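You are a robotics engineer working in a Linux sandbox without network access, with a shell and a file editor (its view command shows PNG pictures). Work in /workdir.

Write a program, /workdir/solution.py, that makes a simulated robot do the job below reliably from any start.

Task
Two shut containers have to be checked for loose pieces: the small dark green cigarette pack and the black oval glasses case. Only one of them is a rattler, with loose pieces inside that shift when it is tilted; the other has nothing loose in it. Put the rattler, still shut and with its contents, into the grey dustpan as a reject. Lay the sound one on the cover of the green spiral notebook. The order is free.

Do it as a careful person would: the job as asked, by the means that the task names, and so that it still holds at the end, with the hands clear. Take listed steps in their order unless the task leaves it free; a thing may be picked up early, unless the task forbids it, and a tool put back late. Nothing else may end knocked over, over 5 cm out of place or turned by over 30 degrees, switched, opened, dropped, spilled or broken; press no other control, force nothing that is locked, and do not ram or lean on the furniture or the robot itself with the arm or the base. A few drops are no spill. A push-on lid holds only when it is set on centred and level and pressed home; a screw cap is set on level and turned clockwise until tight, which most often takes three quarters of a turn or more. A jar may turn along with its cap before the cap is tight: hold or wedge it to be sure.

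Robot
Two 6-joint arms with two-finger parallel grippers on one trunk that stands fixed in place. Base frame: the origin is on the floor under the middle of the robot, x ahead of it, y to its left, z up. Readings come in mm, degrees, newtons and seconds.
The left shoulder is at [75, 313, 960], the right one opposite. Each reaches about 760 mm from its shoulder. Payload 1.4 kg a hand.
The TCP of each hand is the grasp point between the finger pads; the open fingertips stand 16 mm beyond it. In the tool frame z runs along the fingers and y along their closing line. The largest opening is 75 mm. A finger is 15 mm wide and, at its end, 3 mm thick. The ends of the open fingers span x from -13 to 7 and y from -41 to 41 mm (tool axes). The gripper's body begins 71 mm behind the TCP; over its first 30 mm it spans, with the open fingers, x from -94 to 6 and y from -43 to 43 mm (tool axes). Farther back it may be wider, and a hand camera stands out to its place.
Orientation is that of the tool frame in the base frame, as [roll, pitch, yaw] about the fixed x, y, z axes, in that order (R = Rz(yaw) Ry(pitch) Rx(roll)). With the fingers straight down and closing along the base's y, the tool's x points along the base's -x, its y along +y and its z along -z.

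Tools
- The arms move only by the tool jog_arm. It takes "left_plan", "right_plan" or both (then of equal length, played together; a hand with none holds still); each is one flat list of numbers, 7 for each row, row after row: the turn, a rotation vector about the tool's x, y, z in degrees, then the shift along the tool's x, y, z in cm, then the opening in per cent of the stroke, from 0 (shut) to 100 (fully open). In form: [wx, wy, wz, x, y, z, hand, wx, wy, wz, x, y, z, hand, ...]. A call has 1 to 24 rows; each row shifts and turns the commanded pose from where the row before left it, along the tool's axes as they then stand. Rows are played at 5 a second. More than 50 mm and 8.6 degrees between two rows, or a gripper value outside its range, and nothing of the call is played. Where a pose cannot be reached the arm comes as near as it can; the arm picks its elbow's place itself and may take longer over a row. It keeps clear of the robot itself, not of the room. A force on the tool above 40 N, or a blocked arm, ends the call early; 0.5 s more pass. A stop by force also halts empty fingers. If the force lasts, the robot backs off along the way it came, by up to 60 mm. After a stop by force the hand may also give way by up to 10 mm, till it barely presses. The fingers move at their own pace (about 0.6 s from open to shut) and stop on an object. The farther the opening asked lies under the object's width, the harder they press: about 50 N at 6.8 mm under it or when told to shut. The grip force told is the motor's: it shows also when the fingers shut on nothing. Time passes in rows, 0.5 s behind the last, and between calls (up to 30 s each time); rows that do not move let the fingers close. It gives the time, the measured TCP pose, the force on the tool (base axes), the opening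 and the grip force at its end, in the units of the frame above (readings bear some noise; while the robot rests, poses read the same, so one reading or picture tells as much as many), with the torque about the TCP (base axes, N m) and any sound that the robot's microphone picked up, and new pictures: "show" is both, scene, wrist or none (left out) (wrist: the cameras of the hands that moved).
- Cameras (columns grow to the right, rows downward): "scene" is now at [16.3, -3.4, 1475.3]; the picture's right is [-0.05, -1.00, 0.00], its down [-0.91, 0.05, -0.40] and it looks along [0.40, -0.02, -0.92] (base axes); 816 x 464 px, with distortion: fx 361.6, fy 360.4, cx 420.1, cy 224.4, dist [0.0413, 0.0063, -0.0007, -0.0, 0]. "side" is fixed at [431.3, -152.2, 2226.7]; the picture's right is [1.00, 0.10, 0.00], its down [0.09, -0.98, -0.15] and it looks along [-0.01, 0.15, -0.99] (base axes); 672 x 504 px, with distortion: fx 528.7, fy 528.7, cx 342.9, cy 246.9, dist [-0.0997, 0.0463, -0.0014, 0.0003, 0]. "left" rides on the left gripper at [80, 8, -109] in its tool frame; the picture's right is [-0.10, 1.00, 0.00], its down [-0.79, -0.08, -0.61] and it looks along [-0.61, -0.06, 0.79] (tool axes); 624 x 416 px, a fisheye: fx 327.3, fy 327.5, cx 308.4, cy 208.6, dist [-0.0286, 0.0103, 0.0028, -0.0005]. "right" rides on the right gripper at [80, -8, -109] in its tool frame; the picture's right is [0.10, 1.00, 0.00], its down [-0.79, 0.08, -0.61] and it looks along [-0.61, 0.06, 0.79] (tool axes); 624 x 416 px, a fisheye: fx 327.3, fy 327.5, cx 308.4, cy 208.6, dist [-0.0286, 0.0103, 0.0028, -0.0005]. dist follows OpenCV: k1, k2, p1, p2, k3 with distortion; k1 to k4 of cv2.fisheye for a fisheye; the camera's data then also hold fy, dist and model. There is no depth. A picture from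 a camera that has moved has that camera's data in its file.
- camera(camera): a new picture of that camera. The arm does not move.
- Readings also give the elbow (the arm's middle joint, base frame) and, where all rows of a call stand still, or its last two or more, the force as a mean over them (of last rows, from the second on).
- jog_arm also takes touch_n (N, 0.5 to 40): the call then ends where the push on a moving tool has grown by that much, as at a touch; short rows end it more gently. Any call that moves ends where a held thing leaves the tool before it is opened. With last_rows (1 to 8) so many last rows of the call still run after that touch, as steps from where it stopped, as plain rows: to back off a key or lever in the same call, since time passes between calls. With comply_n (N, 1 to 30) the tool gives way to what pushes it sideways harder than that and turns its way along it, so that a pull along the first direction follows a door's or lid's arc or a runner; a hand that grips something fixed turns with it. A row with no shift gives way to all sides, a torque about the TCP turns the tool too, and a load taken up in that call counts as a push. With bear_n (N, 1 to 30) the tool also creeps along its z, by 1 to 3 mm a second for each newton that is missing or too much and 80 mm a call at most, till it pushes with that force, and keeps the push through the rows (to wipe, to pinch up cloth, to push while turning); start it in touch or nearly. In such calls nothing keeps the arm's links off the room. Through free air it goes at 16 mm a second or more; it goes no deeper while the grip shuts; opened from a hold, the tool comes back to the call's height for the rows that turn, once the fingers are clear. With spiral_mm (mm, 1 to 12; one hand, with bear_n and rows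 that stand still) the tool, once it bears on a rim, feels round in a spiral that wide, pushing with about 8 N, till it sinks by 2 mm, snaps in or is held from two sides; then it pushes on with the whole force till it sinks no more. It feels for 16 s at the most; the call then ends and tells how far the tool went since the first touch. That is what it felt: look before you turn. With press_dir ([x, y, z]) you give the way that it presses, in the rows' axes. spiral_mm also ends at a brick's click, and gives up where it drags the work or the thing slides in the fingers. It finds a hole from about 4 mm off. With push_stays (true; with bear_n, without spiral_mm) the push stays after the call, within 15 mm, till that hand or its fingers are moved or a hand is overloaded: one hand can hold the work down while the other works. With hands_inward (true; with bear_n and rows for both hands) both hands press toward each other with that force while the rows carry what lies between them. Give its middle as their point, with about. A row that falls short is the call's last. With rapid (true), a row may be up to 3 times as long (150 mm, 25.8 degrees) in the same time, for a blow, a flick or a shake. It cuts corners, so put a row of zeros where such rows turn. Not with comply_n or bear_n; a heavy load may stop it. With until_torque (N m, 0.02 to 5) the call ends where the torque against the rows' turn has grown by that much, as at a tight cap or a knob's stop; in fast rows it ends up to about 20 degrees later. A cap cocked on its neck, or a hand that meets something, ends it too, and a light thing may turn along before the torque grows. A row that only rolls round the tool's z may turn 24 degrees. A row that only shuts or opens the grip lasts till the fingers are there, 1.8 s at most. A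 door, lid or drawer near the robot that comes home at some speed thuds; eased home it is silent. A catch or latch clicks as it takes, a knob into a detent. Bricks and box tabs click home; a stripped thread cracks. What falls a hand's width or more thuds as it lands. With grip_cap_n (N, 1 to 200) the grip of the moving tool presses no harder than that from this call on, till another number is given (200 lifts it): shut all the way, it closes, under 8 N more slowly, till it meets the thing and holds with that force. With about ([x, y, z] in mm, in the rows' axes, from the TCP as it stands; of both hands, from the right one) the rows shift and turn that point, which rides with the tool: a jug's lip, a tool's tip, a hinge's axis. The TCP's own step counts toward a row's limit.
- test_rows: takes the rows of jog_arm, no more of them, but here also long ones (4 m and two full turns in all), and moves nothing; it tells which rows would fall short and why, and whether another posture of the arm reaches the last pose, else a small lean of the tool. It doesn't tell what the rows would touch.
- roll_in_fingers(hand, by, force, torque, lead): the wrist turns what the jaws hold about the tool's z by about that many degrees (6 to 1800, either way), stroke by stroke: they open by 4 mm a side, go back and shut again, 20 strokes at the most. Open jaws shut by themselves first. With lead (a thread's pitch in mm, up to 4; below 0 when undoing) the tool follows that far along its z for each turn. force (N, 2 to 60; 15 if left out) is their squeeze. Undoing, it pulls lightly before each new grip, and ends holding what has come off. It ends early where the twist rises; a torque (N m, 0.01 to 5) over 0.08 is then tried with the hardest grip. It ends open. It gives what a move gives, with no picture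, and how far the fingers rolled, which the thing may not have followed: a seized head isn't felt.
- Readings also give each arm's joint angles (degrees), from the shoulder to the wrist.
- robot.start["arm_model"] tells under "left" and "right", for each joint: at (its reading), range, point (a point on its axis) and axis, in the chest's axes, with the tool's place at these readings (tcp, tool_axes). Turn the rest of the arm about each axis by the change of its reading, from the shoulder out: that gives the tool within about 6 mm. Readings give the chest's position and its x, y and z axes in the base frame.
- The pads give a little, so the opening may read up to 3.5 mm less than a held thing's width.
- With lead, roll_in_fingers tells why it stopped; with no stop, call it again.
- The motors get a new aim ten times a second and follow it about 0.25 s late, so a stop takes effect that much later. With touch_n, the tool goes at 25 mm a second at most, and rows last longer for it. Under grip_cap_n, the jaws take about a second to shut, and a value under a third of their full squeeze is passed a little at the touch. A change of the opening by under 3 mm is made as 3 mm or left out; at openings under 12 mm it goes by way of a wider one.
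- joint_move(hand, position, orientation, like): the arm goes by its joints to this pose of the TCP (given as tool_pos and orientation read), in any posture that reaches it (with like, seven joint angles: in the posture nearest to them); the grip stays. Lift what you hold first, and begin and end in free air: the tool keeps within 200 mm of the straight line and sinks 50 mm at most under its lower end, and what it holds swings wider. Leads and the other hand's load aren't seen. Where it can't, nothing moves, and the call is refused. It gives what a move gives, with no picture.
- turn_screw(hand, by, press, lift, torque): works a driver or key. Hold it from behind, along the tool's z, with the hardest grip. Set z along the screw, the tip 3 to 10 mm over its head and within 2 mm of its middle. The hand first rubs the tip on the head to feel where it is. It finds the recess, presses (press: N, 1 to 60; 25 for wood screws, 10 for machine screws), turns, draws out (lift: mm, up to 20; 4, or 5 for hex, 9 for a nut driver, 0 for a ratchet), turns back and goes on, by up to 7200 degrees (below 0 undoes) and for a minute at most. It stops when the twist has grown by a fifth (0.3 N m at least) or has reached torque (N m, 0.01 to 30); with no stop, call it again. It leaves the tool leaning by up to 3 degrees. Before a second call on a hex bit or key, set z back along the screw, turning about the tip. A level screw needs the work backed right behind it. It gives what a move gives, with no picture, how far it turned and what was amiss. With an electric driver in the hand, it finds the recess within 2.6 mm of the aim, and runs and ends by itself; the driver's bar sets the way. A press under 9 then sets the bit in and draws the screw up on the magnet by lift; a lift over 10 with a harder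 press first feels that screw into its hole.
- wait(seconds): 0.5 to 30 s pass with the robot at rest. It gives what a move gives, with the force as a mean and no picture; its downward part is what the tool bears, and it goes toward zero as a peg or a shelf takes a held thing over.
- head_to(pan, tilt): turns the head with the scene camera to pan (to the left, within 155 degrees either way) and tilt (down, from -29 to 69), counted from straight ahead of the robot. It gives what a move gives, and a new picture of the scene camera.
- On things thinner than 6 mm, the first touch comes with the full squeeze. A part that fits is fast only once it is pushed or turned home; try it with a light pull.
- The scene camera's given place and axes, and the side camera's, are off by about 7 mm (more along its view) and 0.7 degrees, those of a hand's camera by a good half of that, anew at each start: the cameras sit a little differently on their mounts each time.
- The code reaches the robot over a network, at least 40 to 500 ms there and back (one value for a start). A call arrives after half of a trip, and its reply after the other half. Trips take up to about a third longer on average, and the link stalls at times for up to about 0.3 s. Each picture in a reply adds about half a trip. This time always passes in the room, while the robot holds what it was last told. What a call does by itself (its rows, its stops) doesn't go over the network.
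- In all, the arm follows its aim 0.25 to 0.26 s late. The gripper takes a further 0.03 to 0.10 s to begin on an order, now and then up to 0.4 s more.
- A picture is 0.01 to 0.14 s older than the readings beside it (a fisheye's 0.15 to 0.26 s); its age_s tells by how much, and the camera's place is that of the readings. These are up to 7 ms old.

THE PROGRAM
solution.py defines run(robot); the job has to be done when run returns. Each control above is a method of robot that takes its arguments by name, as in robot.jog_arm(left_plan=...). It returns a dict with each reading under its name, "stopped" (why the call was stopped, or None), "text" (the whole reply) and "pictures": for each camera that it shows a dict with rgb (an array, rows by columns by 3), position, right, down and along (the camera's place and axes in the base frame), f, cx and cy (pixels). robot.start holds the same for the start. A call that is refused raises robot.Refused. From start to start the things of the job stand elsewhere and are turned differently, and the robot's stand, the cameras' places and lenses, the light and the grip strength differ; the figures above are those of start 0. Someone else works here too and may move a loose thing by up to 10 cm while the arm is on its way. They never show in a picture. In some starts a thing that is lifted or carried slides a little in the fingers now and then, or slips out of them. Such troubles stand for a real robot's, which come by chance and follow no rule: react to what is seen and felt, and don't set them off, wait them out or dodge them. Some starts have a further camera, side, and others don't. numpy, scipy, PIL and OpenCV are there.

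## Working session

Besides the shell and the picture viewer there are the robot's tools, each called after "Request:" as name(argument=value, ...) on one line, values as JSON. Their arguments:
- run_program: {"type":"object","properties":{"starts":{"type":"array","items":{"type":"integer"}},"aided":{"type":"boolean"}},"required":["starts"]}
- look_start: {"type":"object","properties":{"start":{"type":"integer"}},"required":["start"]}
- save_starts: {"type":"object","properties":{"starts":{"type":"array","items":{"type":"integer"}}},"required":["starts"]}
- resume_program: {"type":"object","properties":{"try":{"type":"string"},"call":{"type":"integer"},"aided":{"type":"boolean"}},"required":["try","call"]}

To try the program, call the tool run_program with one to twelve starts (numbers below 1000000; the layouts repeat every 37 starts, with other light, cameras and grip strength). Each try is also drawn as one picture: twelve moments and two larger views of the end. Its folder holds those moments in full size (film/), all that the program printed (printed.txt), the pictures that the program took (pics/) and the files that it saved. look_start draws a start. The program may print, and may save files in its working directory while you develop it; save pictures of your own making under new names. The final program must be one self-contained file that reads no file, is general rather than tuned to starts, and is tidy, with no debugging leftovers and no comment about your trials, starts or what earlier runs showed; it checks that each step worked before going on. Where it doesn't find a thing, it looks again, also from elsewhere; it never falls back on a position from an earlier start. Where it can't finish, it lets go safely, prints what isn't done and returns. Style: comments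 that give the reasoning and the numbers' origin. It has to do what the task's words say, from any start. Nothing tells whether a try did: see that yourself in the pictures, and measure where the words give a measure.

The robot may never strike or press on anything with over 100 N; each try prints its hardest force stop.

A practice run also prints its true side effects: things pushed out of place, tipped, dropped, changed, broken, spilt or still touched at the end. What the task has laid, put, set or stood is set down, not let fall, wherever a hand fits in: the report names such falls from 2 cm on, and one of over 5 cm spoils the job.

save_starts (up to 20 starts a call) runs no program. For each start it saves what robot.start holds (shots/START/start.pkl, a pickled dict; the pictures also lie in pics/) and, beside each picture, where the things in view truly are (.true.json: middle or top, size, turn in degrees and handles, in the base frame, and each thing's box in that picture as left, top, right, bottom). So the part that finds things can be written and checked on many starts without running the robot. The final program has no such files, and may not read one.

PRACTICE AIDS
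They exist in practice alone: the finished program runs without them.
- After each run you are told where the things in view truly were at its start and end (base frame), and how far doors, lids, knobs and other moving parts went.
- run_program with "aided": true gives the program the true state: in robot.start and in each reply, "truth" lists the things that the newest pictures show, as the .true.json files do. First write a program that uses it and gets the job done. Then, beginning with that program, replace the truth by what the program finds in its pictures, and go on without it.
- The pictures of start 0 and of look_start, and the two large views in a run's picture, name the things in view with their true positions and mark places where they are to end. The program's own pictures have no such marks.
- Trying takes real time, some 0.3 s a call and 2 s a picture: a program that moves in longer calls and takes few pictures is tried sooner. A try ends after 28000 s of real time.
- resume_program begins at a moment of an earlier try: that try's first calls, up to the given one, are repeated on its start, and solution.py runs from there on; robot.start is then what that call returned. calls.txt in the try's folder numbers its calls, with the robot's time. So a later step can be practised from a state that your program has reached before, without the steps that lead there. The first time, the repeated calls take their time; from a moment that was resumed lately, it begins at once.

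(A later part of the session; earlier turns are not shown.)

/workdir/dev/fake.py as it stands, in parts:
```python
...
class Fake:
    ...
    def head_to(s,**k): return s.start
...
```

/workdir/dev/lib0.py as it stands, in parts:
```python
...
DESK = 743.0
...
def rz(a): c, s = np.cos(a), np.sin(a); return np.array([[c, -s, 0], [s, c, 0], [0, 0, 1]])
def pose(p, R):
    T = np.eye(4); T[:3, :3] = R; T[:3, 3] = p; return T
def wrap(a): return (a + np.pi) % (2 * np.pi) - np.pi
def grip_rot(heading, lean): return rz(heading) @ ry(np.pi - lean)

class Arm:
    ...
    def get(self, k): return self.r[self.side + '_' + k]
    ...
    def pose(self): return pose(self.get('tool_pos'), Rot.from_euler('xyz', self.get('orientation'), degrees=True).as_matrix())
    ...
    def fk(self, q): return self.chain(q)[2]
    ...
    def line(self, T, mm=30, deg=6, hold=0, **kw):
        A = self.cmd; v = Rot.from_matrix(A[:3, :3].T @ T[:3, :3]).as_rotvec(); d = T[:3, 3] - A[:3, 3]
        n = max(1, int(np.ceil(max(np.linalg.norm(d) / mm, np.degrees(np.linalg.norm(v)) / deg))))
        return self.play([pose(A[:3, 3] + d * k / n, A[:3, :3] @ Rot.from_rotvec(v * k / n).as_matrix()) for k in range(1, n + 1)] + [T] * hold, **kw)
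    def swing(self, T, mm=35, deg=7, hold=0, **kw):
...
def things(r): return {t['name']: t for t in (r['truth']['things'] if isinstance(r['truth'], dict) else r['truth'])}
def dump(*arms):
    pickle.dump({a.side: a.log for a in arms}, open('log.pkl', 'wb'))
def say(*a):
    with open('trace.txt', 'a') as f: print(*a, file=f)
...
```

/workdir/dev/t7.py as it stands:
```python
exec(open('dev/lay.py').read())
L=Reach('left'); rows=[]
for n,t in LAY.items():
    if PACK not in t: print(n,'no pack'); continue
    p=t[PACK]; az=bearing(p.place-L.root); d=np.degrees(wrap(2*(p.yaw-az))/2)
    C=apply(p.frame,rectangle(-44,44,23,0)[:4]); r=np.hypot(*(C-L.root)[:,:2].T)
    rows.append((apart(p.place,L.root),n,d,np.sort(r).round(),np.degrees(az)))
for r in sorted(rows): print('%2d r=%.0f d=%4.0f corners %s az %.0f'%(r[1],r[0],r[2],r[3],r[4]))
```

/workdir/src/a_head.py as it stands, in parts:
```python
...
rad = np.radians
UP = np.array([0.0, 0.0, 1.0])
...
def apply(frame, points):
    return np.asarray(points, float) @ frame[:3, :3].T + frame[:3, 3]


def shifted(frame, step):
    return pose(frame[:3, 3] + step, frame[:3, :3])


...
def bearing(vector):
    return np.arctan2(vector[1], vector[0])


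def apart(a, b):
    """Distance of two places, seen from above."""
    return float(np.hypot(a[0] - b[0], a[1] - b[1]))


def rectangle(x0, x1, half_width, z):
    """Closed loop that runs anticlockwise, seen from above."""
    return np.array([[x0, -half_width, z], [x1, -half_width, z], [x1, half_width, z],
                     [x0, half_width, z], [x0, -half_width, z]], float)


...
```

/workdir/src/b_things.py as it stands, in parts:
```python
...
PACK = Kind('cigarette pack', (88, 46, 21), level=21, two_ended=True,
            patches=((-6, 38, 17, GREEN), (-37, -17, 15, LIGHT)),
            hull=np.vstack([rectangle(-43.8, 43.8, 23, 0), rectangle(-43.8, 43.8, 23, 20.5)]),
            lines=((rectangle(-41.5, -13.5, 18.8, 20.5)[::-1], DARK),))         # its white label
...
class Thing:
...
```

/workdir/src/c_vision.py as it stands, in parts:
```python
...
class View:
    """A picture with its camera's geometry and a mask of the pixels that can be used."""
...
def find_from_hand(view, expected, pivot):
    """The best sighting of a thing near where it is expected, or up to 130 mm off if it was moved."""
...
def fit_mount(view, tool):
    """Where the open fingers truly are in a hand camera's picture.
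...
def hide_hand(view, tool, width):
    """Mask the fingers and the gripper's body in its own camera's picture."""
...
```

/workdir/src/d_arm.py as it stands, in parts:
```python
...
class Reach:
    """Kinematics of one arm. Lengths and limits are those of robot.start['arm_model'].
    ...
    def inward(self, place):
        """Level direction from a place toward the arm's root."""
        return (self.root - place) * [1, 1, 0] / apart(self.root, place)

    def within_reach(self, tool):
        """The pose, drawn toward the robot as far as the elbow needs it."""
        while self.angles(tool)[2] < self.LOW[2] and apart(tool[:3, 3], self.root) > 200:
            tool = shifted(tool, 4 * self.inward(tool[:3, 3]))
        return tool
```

```bash
cd /workdir; cat runs/028_*/trace.txt | cut -c1-200
```

```text
l first    t1.5 cmd[ 324.  396. 1004.] err[-2.  -2.3  1.1] F[-4.1, -1.5, -2.6] w75.0 g0.0 
mount [-0.11859906 -1.68459822 -4.73264106] 0.9855072463768116
== b
l hi       t6.2 cmd[639. 468. 825.] err[-0.2  4.1  5.5] F[-3.41, -0.83, 0.71] w0.0 g37.5 
fit [632. 468. 753.] 220.0 q0.97 s0.87 [0.6 2.4 0. ]
l lo       t7.9 cmd[638. 470. 789.] err[ 3.2  3.1 10.2] F[0.7, 0.4, 2.5] w0.0 g37.6 
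PACK lo ([637.0, 470.0, 753.0], 130.0, 0) tip [650. 476. 784.]
l press    t9.3 cmd[638. 470. 764.] err[12.   5.3 23.8] F[-4.5, -1.4, 3.1] w0.0 g37.0 
PACK press ([637.0, 470.0, 753.0], 130.0, 0) tip [659. 478. 773.]
l drag     t11.6 cmd[595. 458. 764.] err[20.5  7.4 23.9] F[5.3, 1.9, 2.4] w0.0 g37.0 
PACK drag ([637.0, 470.0, 753.0], 130.0, 0) tip [625. 468. 774.]
l up       t13.2 cmd[595. 458. 834.] err[ -3.3  -0.2 -10.4] F[3.2, 0.5, -3.4] w0.0 g36.8 
== d
l hi       t14.6 cmd[643. 432. 828.] err[ 1.4 -0.8  7.6] F[-8.56, -1.79, 1.33] w75.0 g0.0 
fit [631. 468. 752.] 220.0 q0.85 s0.78 [1.  2.1 0. ]
l lo       t16.2 cmd[641. 431. 782.] err[ 3.5  0.7 10. ] F[0.7, -0.2, 2.3] w75.0 g0.1 
PACK lo ([637.0, 470.0, 753.0], 130.0, 0) tip [649. 473. 783.]
l press    t17.7 cmd[641. 431. 757.] err[11.3  2.7 23.4] F[-3.3, -0.6, 5.0] w75.0 g0.0 
PACK press ([638.0, 470.0, 753.0], 130.0, 0) tip [657. 475. 772.]
l drag     t19.9 cmd[598. 419. 757.] err[19.9  7.9 22.9] F[5.0, 1.2, 2.2] w75.0 g0.1 
PACK drag ([638.0, 470.0, 753.0], 130.0, 0) tip [623. 468. 772.]
l up       t21.5 cmd[598. 419. 827.] err[-4.5  2.9 -9.2] F[-1.6, 0.3, -3.5] w75.0 g0.2 
== c
l hi       t23.4 cmd[634. 464. 829.] err[-3.  -0.4  4.1] F[-5.96, -1.79, 1.87] w0.0 g38.2 
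fit [629. 469. 754.] 221.0 q0.91 s1.00 [0.5 3.1 0. ]
l lo       t25.0 cmd[632. 466. 786.] err[ 3.6  0.8 10.3] F[2.7, -0.8, 1.1] w0.0 g38.1 
PACK lo ([636.0, 469.0, 753.0], 130.0, 0) tip [647. 474. 785.]
l press    t26.4 cmd[632. 466. 761.] err[11.   2.4 25.6] F[-4.3, -1.7, 4.5] w0.0 g38.5 
PACK press ([636.0, 469.0, 753.0], 130.0, 0) tip [655. 476. 776.]
l drag     t28.7 cmd[589. 453. 761.] err[18.4  5.8 25.3] F[7.1, 2.0, -2.6] w0.0 g37.8 
PACK drag ([636.0, 469.0, 753.0], 130.0, 0) tip [619. 467. 776.]
l up       t30.3 cmd[589. 453. 831.] err[-1.1  1.2 -4.4] F[6.3, 1.6, -3.1] w0.0 g37.9 
== a
l hi       t32.6 cmd[578. 455. 837.] err[0.3 0.  5. ] F[-12.16, -3.98, -0.57] w0.0 g38.3 
fit [633. 472. 749.] 221.0 q0.89 s0.77 [0.1 1.3 0. ]
l lo       t34.2 cmd[583. 457. 787.] err[-0.4  0.3  6.8] F[3.9, 0.2, 0.1] w0.0 g38.9 
PACK lo ([635.0, 469.0, 753.0], 130.0, 0) tip [585. 458. 777.]
l press    t35.6 cmd[583. 457. 762.] err[ 3.   0.9 20.2] F[-4.5, -2.0, 5.5] w0.0 g38.0 
PACK press ([635.0, 469.0, 754.0], 130.0, 0) tip [588. 458. 765.]
l drag     t37.9 cmd[540. 444. 762.] err[9.3 1.  1.3] F[7.4, 2.4, 0.3] w0.0 g38.3  heard: click
PACK drag ([635.0, 462.0, 753.0], 119.0, 0) tip [551. 446. 747.]
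l up       t39.5 cmd[540. 444. 832.] err[-1.3 -1.9 -9.4] F[-0.6, -0.3, -1.5] w0.0 g38.3 
l cam      t41.3 cmd[703. 582. 843.] err[ 3.2 -0.9  6.9] F[-6.1, -1.7, 1.3] w0.0 g38.5 
desk z by fit 749.2870524863356
l cam      t42.9 cmd[703. 582. 833.] err[ 4.3  0.  12. ] F[-2.5, -1.4, 2.4] w0.0 g39.2 
camera centre [585.9 538.2 802.7] [-177.8, 71.9, -154.8]
l cam      t44.2 cmd[703. 582. 823.] err[ 3.4 -0.3 12.1] F[0.0, 0.4, 1.8] w0.0 g38.3 
camera centre [585.  537.9 792.8] [-177.8, 71.9, -154.8]
l cam      t45.4 cmd[703. 582. 813.] err[ 2.5 -0.2 11.4] F[-0.6, 0.8, 2.0] w0.0 g38.1 
camera centre [584.  537.9 782.5] [-177.8, 71.7, -154.8]
l cam      t46.6 cmd[703. 582. 803.] err[ 0.2 -1.5  4.8] F[-4.5, -1.2, 1.6] w0.0 g38.6 
camera centre [581.1 536.4 767.8] [-177.9, 70.9, -154.9]
l cam      t47.9 cmd[703. 582. 793.] err[ 2.6 -0.3 13.9] F[-5.3, -2.5, 2.6] w0.0 g38.5 
camera centre [584.1 537.6 765.3] [-177.9, 71.6, -154.8]
l cam      t49.1 cmd[703. 582. 783.] err[ 5.3  1.2 25.5] F[-7.4, -3.4, 7.4] w0.0 g38.5 
camera centre [587.3 539.3 765.1] [-177.8, 72.4, -154.7]
l cam      t50.4 cmd[703. 582. 773.] err[ 6.8  1.5 35.6] F[-9.6, -5.3, 9.6] w0.0 g38.5 
camera centre [589.2 539.8 764.1] [-177.8, 72.9, -154.7]
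l up       t51.8 cmd[703. 582. 843.] err[ -0.4  -1.2 -10.7] F[7.5, 1.6, -2.7] w0.0 g38.4 
```

```bash
cd /workdir
cat > dev/e17.py <<'E'
def run(robot):
    L, R = Arm(robot, 'left'), Arm(robot, 'right'); K=Reach('left')
    K.LOW=K.LOW.copy(); K.LOW[2]=rad(20)
    go = dict(mm=70, deg=14, rapid=True)
    TIP=np.array([2,0,17.])
    def tp(tag):
        T=things(L.r); c=T.get('cigarette pack'); say('PACK',tag,c and (c['centre'],c['yaw'],c['tilt']), 'tip', np.round(apply(L.pose,TIP)),'r %.0f'%apart(apply(L.pose,TIP),L.root),'elbow %.0f'%np.degrees(L.q[2]))
    try:
        L.swing(L.fk(np.radians([20,10,88,80,0,0])), hold=1, show='wrist', tag='first', **go)
        m,q=fit_mount(View(L.r['pictures']['left']),L.pose); say('mount',m,q)
        L.r = robot.head_to(pan=15, tilt=55); T = {**things(robot.start),**things(L.r)}
        c = T['cigarette pack']; a = np.radians(c['yaw'] + 90); p = np.array(c['centre'], float) + 6 * np.array([np.cos(a), np.sin(a), 0]); p[2]=DESK
        th=Thing(PACK,p,a); tilt=np.eye(3)
        def look():
            v=View(L.r['pictures']['left']); v.place=v.place-L.pose[:3,:3]@m; hide_hand(v,L.pose,L.get('width'))
            s=find_from_hand(v,th,L.pose[:3,3]); say('fit',s.thing.place.round(),np.degrees(s.thing.yaw).round(),'q%.2f s%.2f'%(s.quality,s.seen),Rotation.from_matrix(s.tilt).as_rotvec(degrees=True).round(1)); return s
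        L.grip=0
        sweep=abs(wrap(2*(a-bearing(p-L.root))))<1
        def at(pt,lean,roll):
            Rm=tilt.T@grip_rot(bearing(pt-L.root), np.radians(lean)) @ rz(np.radians(roll)); return K.within_reach(pose(pt-Rm@TIP,Rm))
        for lean in ((64,62,55) if sweep else (65,61,56,48)):
            say('==',lean); out=-K.inward(th.place); side=np.cross(UP,out)
            roll=90
            L.swing(at(th.place+[0,0,70],lean,roll),hold=2,show='wrist',tag='hi',**go); s=look(); th=s.thing; tilt=s.tilt; tp('hi')
            if sweep:
                C=apply(th.frame,rectangle(-44,44,23,0))-th.place
                pt=th.place+out*25+side*((C@side).min()-22)
                L.line(at(pt+[0,0,45],lean,roll),tag='over')
                G=at(pt+[0,0,9],lean,roll); L.line(G,tag='lo'); L.line(shifted(L.cmd,[0,0,G[2,3]-L.pose[2,3]]),show='wrist',tag='lo2'); tp('lo')
                L.line(shifted(L.cmd,side*20),mm=8,show='wrist',tag='side'); tp('side')
                for k in range(2):
                    L.line(shifted(L.cmd,side*25-out*18),mm=8,show='wrist',tag='sweep'); tp('sweep')
                L.line(shifted(L.cmd,-side*12),tag='off')
            else:
                pt=th.place+out*(23+14)
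                L.line(at(pt+[0,0,40],lean,roll),tag='over')
                L.line(at(pt+[0,0,0],lean,roll),mm=10,show='wrist',tag='lo'); tp('lo')
                L.line(shifted(L.cmd,-out*40),mm=8,show='wrist',tag='pull'); tp('pull')
            L.line(shifted(L.cmd,[0,0,60]),tag='up')
    finally:
        dump(L, R)
E
cat src/a_head.py src/b_things.py src/c_vision.py src/d_arm.py dev/lib0.py dev/e17.py > solution.py; python -c "import solution"
```

```text
(no output)
```

Request:
run_program(starts=[1,34], aided=true)

```text
start 1: the program ran to its end; ended at 32 s after 22 calls; force stops 0; side effects: none; picture: runs/029_start1/film.png
truly, at the start (base frame, mm): cigarette pack middle [776.0, 307.0, 753.0], turned -4.0 degrees; dustpan middle [437.0, -358.0, 775.0], turned 89.0 degrees; glasses case middle [374.0, 56.0, 763.0], turned -161.0 degrees; notebook middle [590.0, -35.0, 749.0], turned 85.0 degrees
truly, at the end (base frame, mm): cigarette pack middle [658.0, 278.0, 753.0], turned 40.0 degrees; dustpan middle [437.0, -358.0, 775.0], turned 89.0 degrees; glasses case middle [374.0, 56.0, 763.0], turned -161.0 degrees; notebook middle [590.0, -35.0, 749.0], turned 85.0 degrees; cigarette pack lid middle [631.0, 310.0, 756.0], turned to -0.0 degrees (shut 0.0, open 150.0); cover of the pale pink paperback book middle [923.0, 539.0, 751.0], turned to -0.0 degrees (shut 0.0, open 180.0); front half of the pale pink paperback book middle [923.0, 539.0, 749.0], turned to -0.0 degrees (shut 0.0, open 180.0); pale pink paperback book middle [924.0, 539.0, 745.0], turned -41.0 degrees; cover of the white paperback book middle [1040.0, 408.0, 754.0], turned to -0.0 degrees (shut 0.0, open 180.0); front half of the white paperback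 book middle [1040.0, 408.0, 751.0], turned to -0.0 degrees (shut 0.0, open 180.0); white paperback book middle [1040.0, 408.0, 746.0], turned -23.0 degrees; cover of the black paperback book middle [876.0, 639.0, 771.0], turned to -0.0 degrees (shut 0.0, open 180.0); front half of the black paperback book middle [876.0, 639.0, 765.0], turned to -0.0 degrees (shut 0.0, open 180.0); black paperback book middle [876.0, 639.0, 755.0], turned -91.0 degrees
truly, parts that move: cigarette pack lid turns from 0 (shut) to 150 (open) degrees: -0 at the start, -0 to -0 on the way, -0 at the end; cover of the pale pink paperback book turns from 0 (shut) to 180 (open) degrees: -0 at the start, -0 to -0 on the way, -0 at the end; front half of the pale pink paperback book turns from 0 (shut) to 180 (open) degrees: -0 at the start, -0 to -0 on the way, -0 at the end; cover of the white paperback book turns from 0 (shut) to 180 (open) degrees: -0 at the start, -0 to -0 on the way, -0 at the end; front half of the white paperback book turns from 0 (shut) to 180 (open) degrees: -0 at the start, -0 to -0 on the way, -0 at the end; cover of the black paperback book turns from 0 (shut) to 180 (open) degrees: -0 at the start, -0 to -0 on the way, -0 at the end; front half of the black paperback book turns from 0 (shut) to 180 (open) degrees: -0 at the start, -0 to -0 on the way, -0 at the end

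start 34: the program ran to its end; ended at 38 s after 29 calls; force stops 3, the hardest at 40 N; side effects: none; picture: runs/029_start34/film.png
truly, at the start (base frame, mm): cigarette pack middle [800.0, 342.0, 753.0], turned -86.0 degrees; dustpan middle [427.0, -325.0, 775.0], turned -101.0 degrees; glasses case middle [391.0, 227.0, 763.0], turned -88.0 degrees; notebook middle [503.0, 19.0, 749.0], turned 76.0 degrees
truly, at the end (base frame, mm): cigarette pack middle [784.0, 369.0, 753.0], turned -70.0 degrees; dustpan middle [427.0, -325.0, 775.0], turned -101.0 degrees; glasses case middle [391.0, 227.0, 763.0], turned -88.0 degrees; notebook middle [503.0, 19.0, 749.0], turned 76.0 degrees; cigarette pack lid middle [824.0, 383.0, 756.0], turned to -0.0 degrees (shut 0.0, open 150.0); cover of the pale pink paperback book middle [923.0, 589.0, 751.0], turned to -0.0 degrees (shut 0.0, open 180.0); front half of the pale pink paperback book middle [923.0, 589.0, 749.0], turned to -0.0 degrees (shut 0.0, open 180.0); pale pink paperback book middle [924.0, 589.0, 745.0], turned -41.0 degrees; cover of the white paperback book middle [1040.0, 458.0, 754.0], turned to -0.0 degrees (shut 0.0, open 180.0); front half of the white paperback book middle [1040.0, 458.0, 751.0], turned to -0.0 degrees (shut 0.0, open 180.0); white paperback book middle [1040.0, 458.0, 746.0], turned -23.0 degrees; cover of the black paperback book middle [876.0, 689.0, 771.0], turned to -0.0 degrees (shut 0.0, open 180.0); front half of the black paperback book middle [876.0, 689.0, 765.0], turned to -0.0 degrees (shut 0.0, open 180.0); black paperback book middle [876.0, 689.0, 755.0], turned -91.0 degrees
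truly, parts that move: cigarette pack lid turns from 0 (shut) to 150 (open) degrees: -0 at the start, -0 to -0 on the way, -0 at the end; cover of the white paperback book turns from 0 (shut) to 180 (open) degrees: -0 at the start, -0 to -0 on the way, -0 at the end; front half of the white paperback book turns from 0 (shut) to 180 (open) degrees: -0 at the start, -0 to -0 on the way, -0 at the end; cover of the pale pink paperback book turns from 0 (shut) to 180 (open) degrees: -0 at the start, -0 to -0 on the way, -0 at the end; front half of the pale pink paperback book turns from 0 (shut) to 180 (open) degrees: -0 at the start, -0 to -0 on the way, -0 at the end; cover of the black paperback book turns from 0 (shut) to 180 (open) degrees: -0 at the start, -0 to -0 on the way, -0 at the end; front half of the black paperback book turns from 0 (shut) to 180 (open) degrees: -0 at the start, -0 to -0 on the way, -0 at the end
```

```bash
cd /workdir; cat runs/029_*/trace.txt | grep -v -e '^l up' -e '^l over' -e '^l hi' | cut -c1-130
```

```text
l first    t1.2 cmd[ 324.  396. 1004.] err[-1.1 -0.  -0.1] F[-0.1, -0.3, 0.5] w75.0 g0.1 
mount [-0.83035215  2.04410196 -3.58443797] 0.9855072463768116
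== 65
fit [772. 318. 758.] 85.0 q0.86 s1.00 [0.9 2.5 0. ]
PACK hi ([776.0, 307.0, 753.0], -4.0, 0) tip [774. 313. 817.] r 715 elbow 65
l lo       t8.7 cmd[793. 316. 764.] err[ 4.5 -2.5 17.6] F[-14.9, 0.1, 6.9] w0.0 g36.7 
PACK lo ([776.0, 307.0, 753.0], -4.0, 0) tip [814. 316. 776.] r 754 elbow 39
l pull     t10.6 cmd[753. 315. 764.] err[ 8.4 -1.  18.8] F[10.6, -0.2, -3.3] w0.0 g36.2 
PACK pull ([744.0, 301.0, 753.0], 12.0, 0) tip [778. 317. 778.] r 718 elbow 64
== 61
fit [738. 312. 759.] 102.0 q0.71 s0.95 [-0.1  3.   0. ]
PACK hi ([742.0, 301.0, 753.0], 12.0, 0) tip [767. 318. 812.] r 707 elbow 67
l lo       t15.4 cmd[759. 311. 766.] err[ 3.7  2.9 16. ] F[-13.2, 0.7, 6.4] w0.0 g35.9 
PACK lo ([744.0, 301.0, 754.0], 12.0, 0) tip [779. 316. 775.] r 719 elbow 61
l pull     t17.1 cmd[719. 310. 766.] err[ 9.5  2.3 17. ] F[10.3, -0.1, -3.8] w0.0 g36.2 
PACK pull ([713.0, 293.0, 753.0], 26.0, 0) tip [745. 314. 777.] r 685 elbow 78
== 56
fit [707. 301. 757.] 116.0 q0.90 s0.91 [0.9 2.8 0. ]
PACK hi ([711.0, 293.0, 753.0], 27.0, 0) tip [734. 314. 816.] r 674 elbow 78
l lo       t22.1 cmd[729. 300. 766.] err[ 4.4  2.8 16.7] F[-5.6, 1.9, 3.5] w0.0 g36.1 
PACK lo ([714.0, 292.0, 753.0], 26.0, 0) tip [749. 305. 774.] r 689 elbow 72
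l pull     t23.8 cmd[689. 299. 766.] err[12.   2.3 17.5] F[7.9, -0.1, -1.9] w0.0 g36.5 
PACK pull ([685.0, 284.0, 753.0], 35.0, 0) tip [717. 303. 775.] r 657 elbow 87
== 48
fit [680. 292. 756.] 125.0 q0.95 s0.98 [0.4 1.6 0. ]
PACK hi ([684.0, 284.0, 753.0], 35.0, 0) tip [704. 302. 815.] r 644 elbow 81
l lo       t28.8 cmd[704. 290. 767.] err[ 5.3  2.9 15.4] F[-6.3, -0.2, 3.0] w0.0 g36.4 
PACK lo ([687.0, 282.0, 753.0], 36.0, 0) tip [723. 295. 772.] r 663 elbow 75
l pull     t30.7 cmd[664. 290. 767.] err[13.1  2.5 16.3] F[4.9, -0.7, -1.3] w0.0 g36.2 
PACK pull ([659.0, 278.0, 753.0], 40.0, 0) tip [691. 294. 773.] r 631 elbow 89
l first    t1.2 cmd[ 324.  396. 1004.] err[-1.1 -0.7  0.8] F[-2.0, -0.4, -2.4] w75.0 g0.1 
mount [-0.15684281  3.00215352 -3.37532872] 0.9855072463768116
== 64
fit [804. 343. 761.] 3.0 q1.00 s1.00 [0.9 2.4 0. ]
PACK hi ([800.0, 342.0, 753.0], -86.0, 0) tip [805. 343. 818.] r 746 elbow 45
l lo       t8.1 cmd[803. 297. 777.] err[0.  3.  9.1] F[-5.9, 0.2, 0.2] w0.0 g0.0 stopped in row 2 (left hand): the force on the to
l lo2      t8.9 cmd[803. 297. 768.] err[ 5.7  2.3 33.6] F[-15.1, 1.3, 5.4] w0.0 g0.0  stops so far: 1, the hardest at 40 N
PACK lo ([800.0, 342.0, 753.0], -86.0, 0) tip [825. 301. 795.] r 765 elbow 28
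l side     t10.2 cmd[802. 317. 768.] err[ 1.4  0.3 12.3] F[13.7, -1.4, -5.2] w0.0 g0.0  stops so far: 1, the hardest at 40 N
PACK side ([800.0, 345.0, 753.0], -85.0, 0) tip [819. 320. 773.] r 760 elbow 30
l sweep    t11.8 cmd[783. 341. 768.] err[ 5.1 -0.1 19.4] F[5.5, -0.5, -0.8] w0.0 g0.0  stops so far: 1, the hardest at 40 N
PACK sweep ([801.0, 345.0, 753.0], -85.0, 0) tip [804. 343. 780.] r 745 elbow 48
l sweep    t13.3 cmd[764. 365. 768.] err[ 6.7 -3.  23.6] F[0.0, 0.1, 0.3] w0.0 g0.2  stops so far: 1, the hardest at 40 N
PACK sweep ([793.0, 354.0, 753.0], -80.0, 0) tip [786. 364. 785.] r 729 elbow 60
l off      t14.1 cmd[764. 353. 768.] err[ 5.9  5.1 23.6] F[5.6, 0.5, -1.4] w0.0 g0.1  stops so far: 1, the hardest at 40 N
== 62
fit [800. 356. 767.] 8.0 q0.90 s1.00 [1.2 2.2 0. ]
PACK hi ([793.0, 354.0, 753.0], -80.0, 0) tip [807. 346. 859.] r 748 elbow 47
l lo       t18.8 cmd[804. 307. 783.] err[ 9.4  4.4 50. ] F[-11.9, 1.8, 4.6] w0.0 g0.1  stops so far: 1, the hardest at 40 N
l lo2      t19.8 cmd[804. 307. 733.] err[ 1.3  6.2 65.8] F[-13.9, 1.0, 1.2] w0.0 g0.0 stopped in row 2 (left hand): the force on t
PACK lo ([793.0, 354.0, 753.0], -80.0, 0) tip [821. 316. 792.] r 761 elbow 28
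l side     t21.0 cmd[803. 327. 733.] err[ 6.6  1.9 83.5] F[13.1, -0.5, -4.0] w0.0 g0.1  stops so far: 2, the hardest at 40 N
PACK side ([793.0, 354.0, 753.0], -80.0, 0) tip [826. 331. 810.] r 766 elbow 29
l sweep    t22.6 cmd[784. 351. 733.] err[ 7.3  1.4 82.6] F[10.0, -0.5, -2.2] w0.0 g0.1  stops so far: 2, the hardest at 40 N
PACK sweep ([793.0, 354.0, 753.0], -80.0, 0) tip [807. 355. 809.] r 749 elbow 48
l sweep    t24.1 cmd[764. 375. 733.] err[ 4.9  1.7 76.3] F[7.9, -0.4, -2.6] w0.0 g0.1  stops so far: 2, the hardest at 40 N
PACK sweep ([793.0, 354.0, 753.0], -80.0, 0) tip [785. 379. 803.] r 729 elbow 61
l off      t24.9 cmd[765. 363. 733.] err[ 4.4  8.1 76.6] F[4.4, 0.1, -1.6] w0.0 g0.0  stops so far: 2, the hardest at 40 N
== 55
fit [808. 358. 772.] 9.0 q0.84 s1.00 [1.3 1.6 0. ]
PACK hi ([793.0, 354.0, 753.0], -80.0, 0) tip [797. 360. 929.] r 739 elbow 40
l lo       t29.4 cmd[791. 309. 790.] err[  4.2   4.7 100.6] F[-16.7, 1.2, 1.7] w0.0 g0.0  stops so far: 2, the hardest at 40 N
l lo2      t31.4 cmd[791. 309. 690.] err[ 10.6   5.5 109.1] F[-14.9, -0.2, 2.6] w0.0 g0.0 stopped in row 4 (left hand): the force 
PACK lo ([793.0, 354.0, 753.0], -80.0, 0) tip [817. 318. 791.] r 757 elbow 26
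l side     t32.7 cmd[789. 329. 690.] err[ 6.6  2.2 98.4] F[3.6, -1.0, -1.3] w0.0 g0.1  stops so far: 3, the hardest at 40 N
PACK side ([793.0, 354.0, 753.0], -80.0, 0) tip [811. 334. 780.] r 752 elbow 31
l sweep    t34.1 cmd[770. 353. 690.] err[ 6.7  2.1 96.9] F[12.8, -1.2, -3.4] w0.0 g0.2  stops so far: 3, the hardest at 40 N
PACK sweep ([793.0, 354.0, 753.0], -81.0, 0) tip [791. 358. 779.] r 733 elbow 50
l sweep    t35.6 cmd[750. 377. 690.] err[  9.5   0.9 102.4] F[8.7, -0.1, -2.7] w0.0 g0.1  stops so far: 3, the hardest at 40 N
PACK sweep ([784.0, 369.0, 753.0], -70.0, 0) tip [774. 380. 784.] r 719 elbow 62
l off      t36.5 cmd[751. 365. 690.] err[  8.4   8.4 101.6] F[-0.8, 0.4, 0.6] w0.0 g0.1  stops so far: 3, the hardest at 40 N
```

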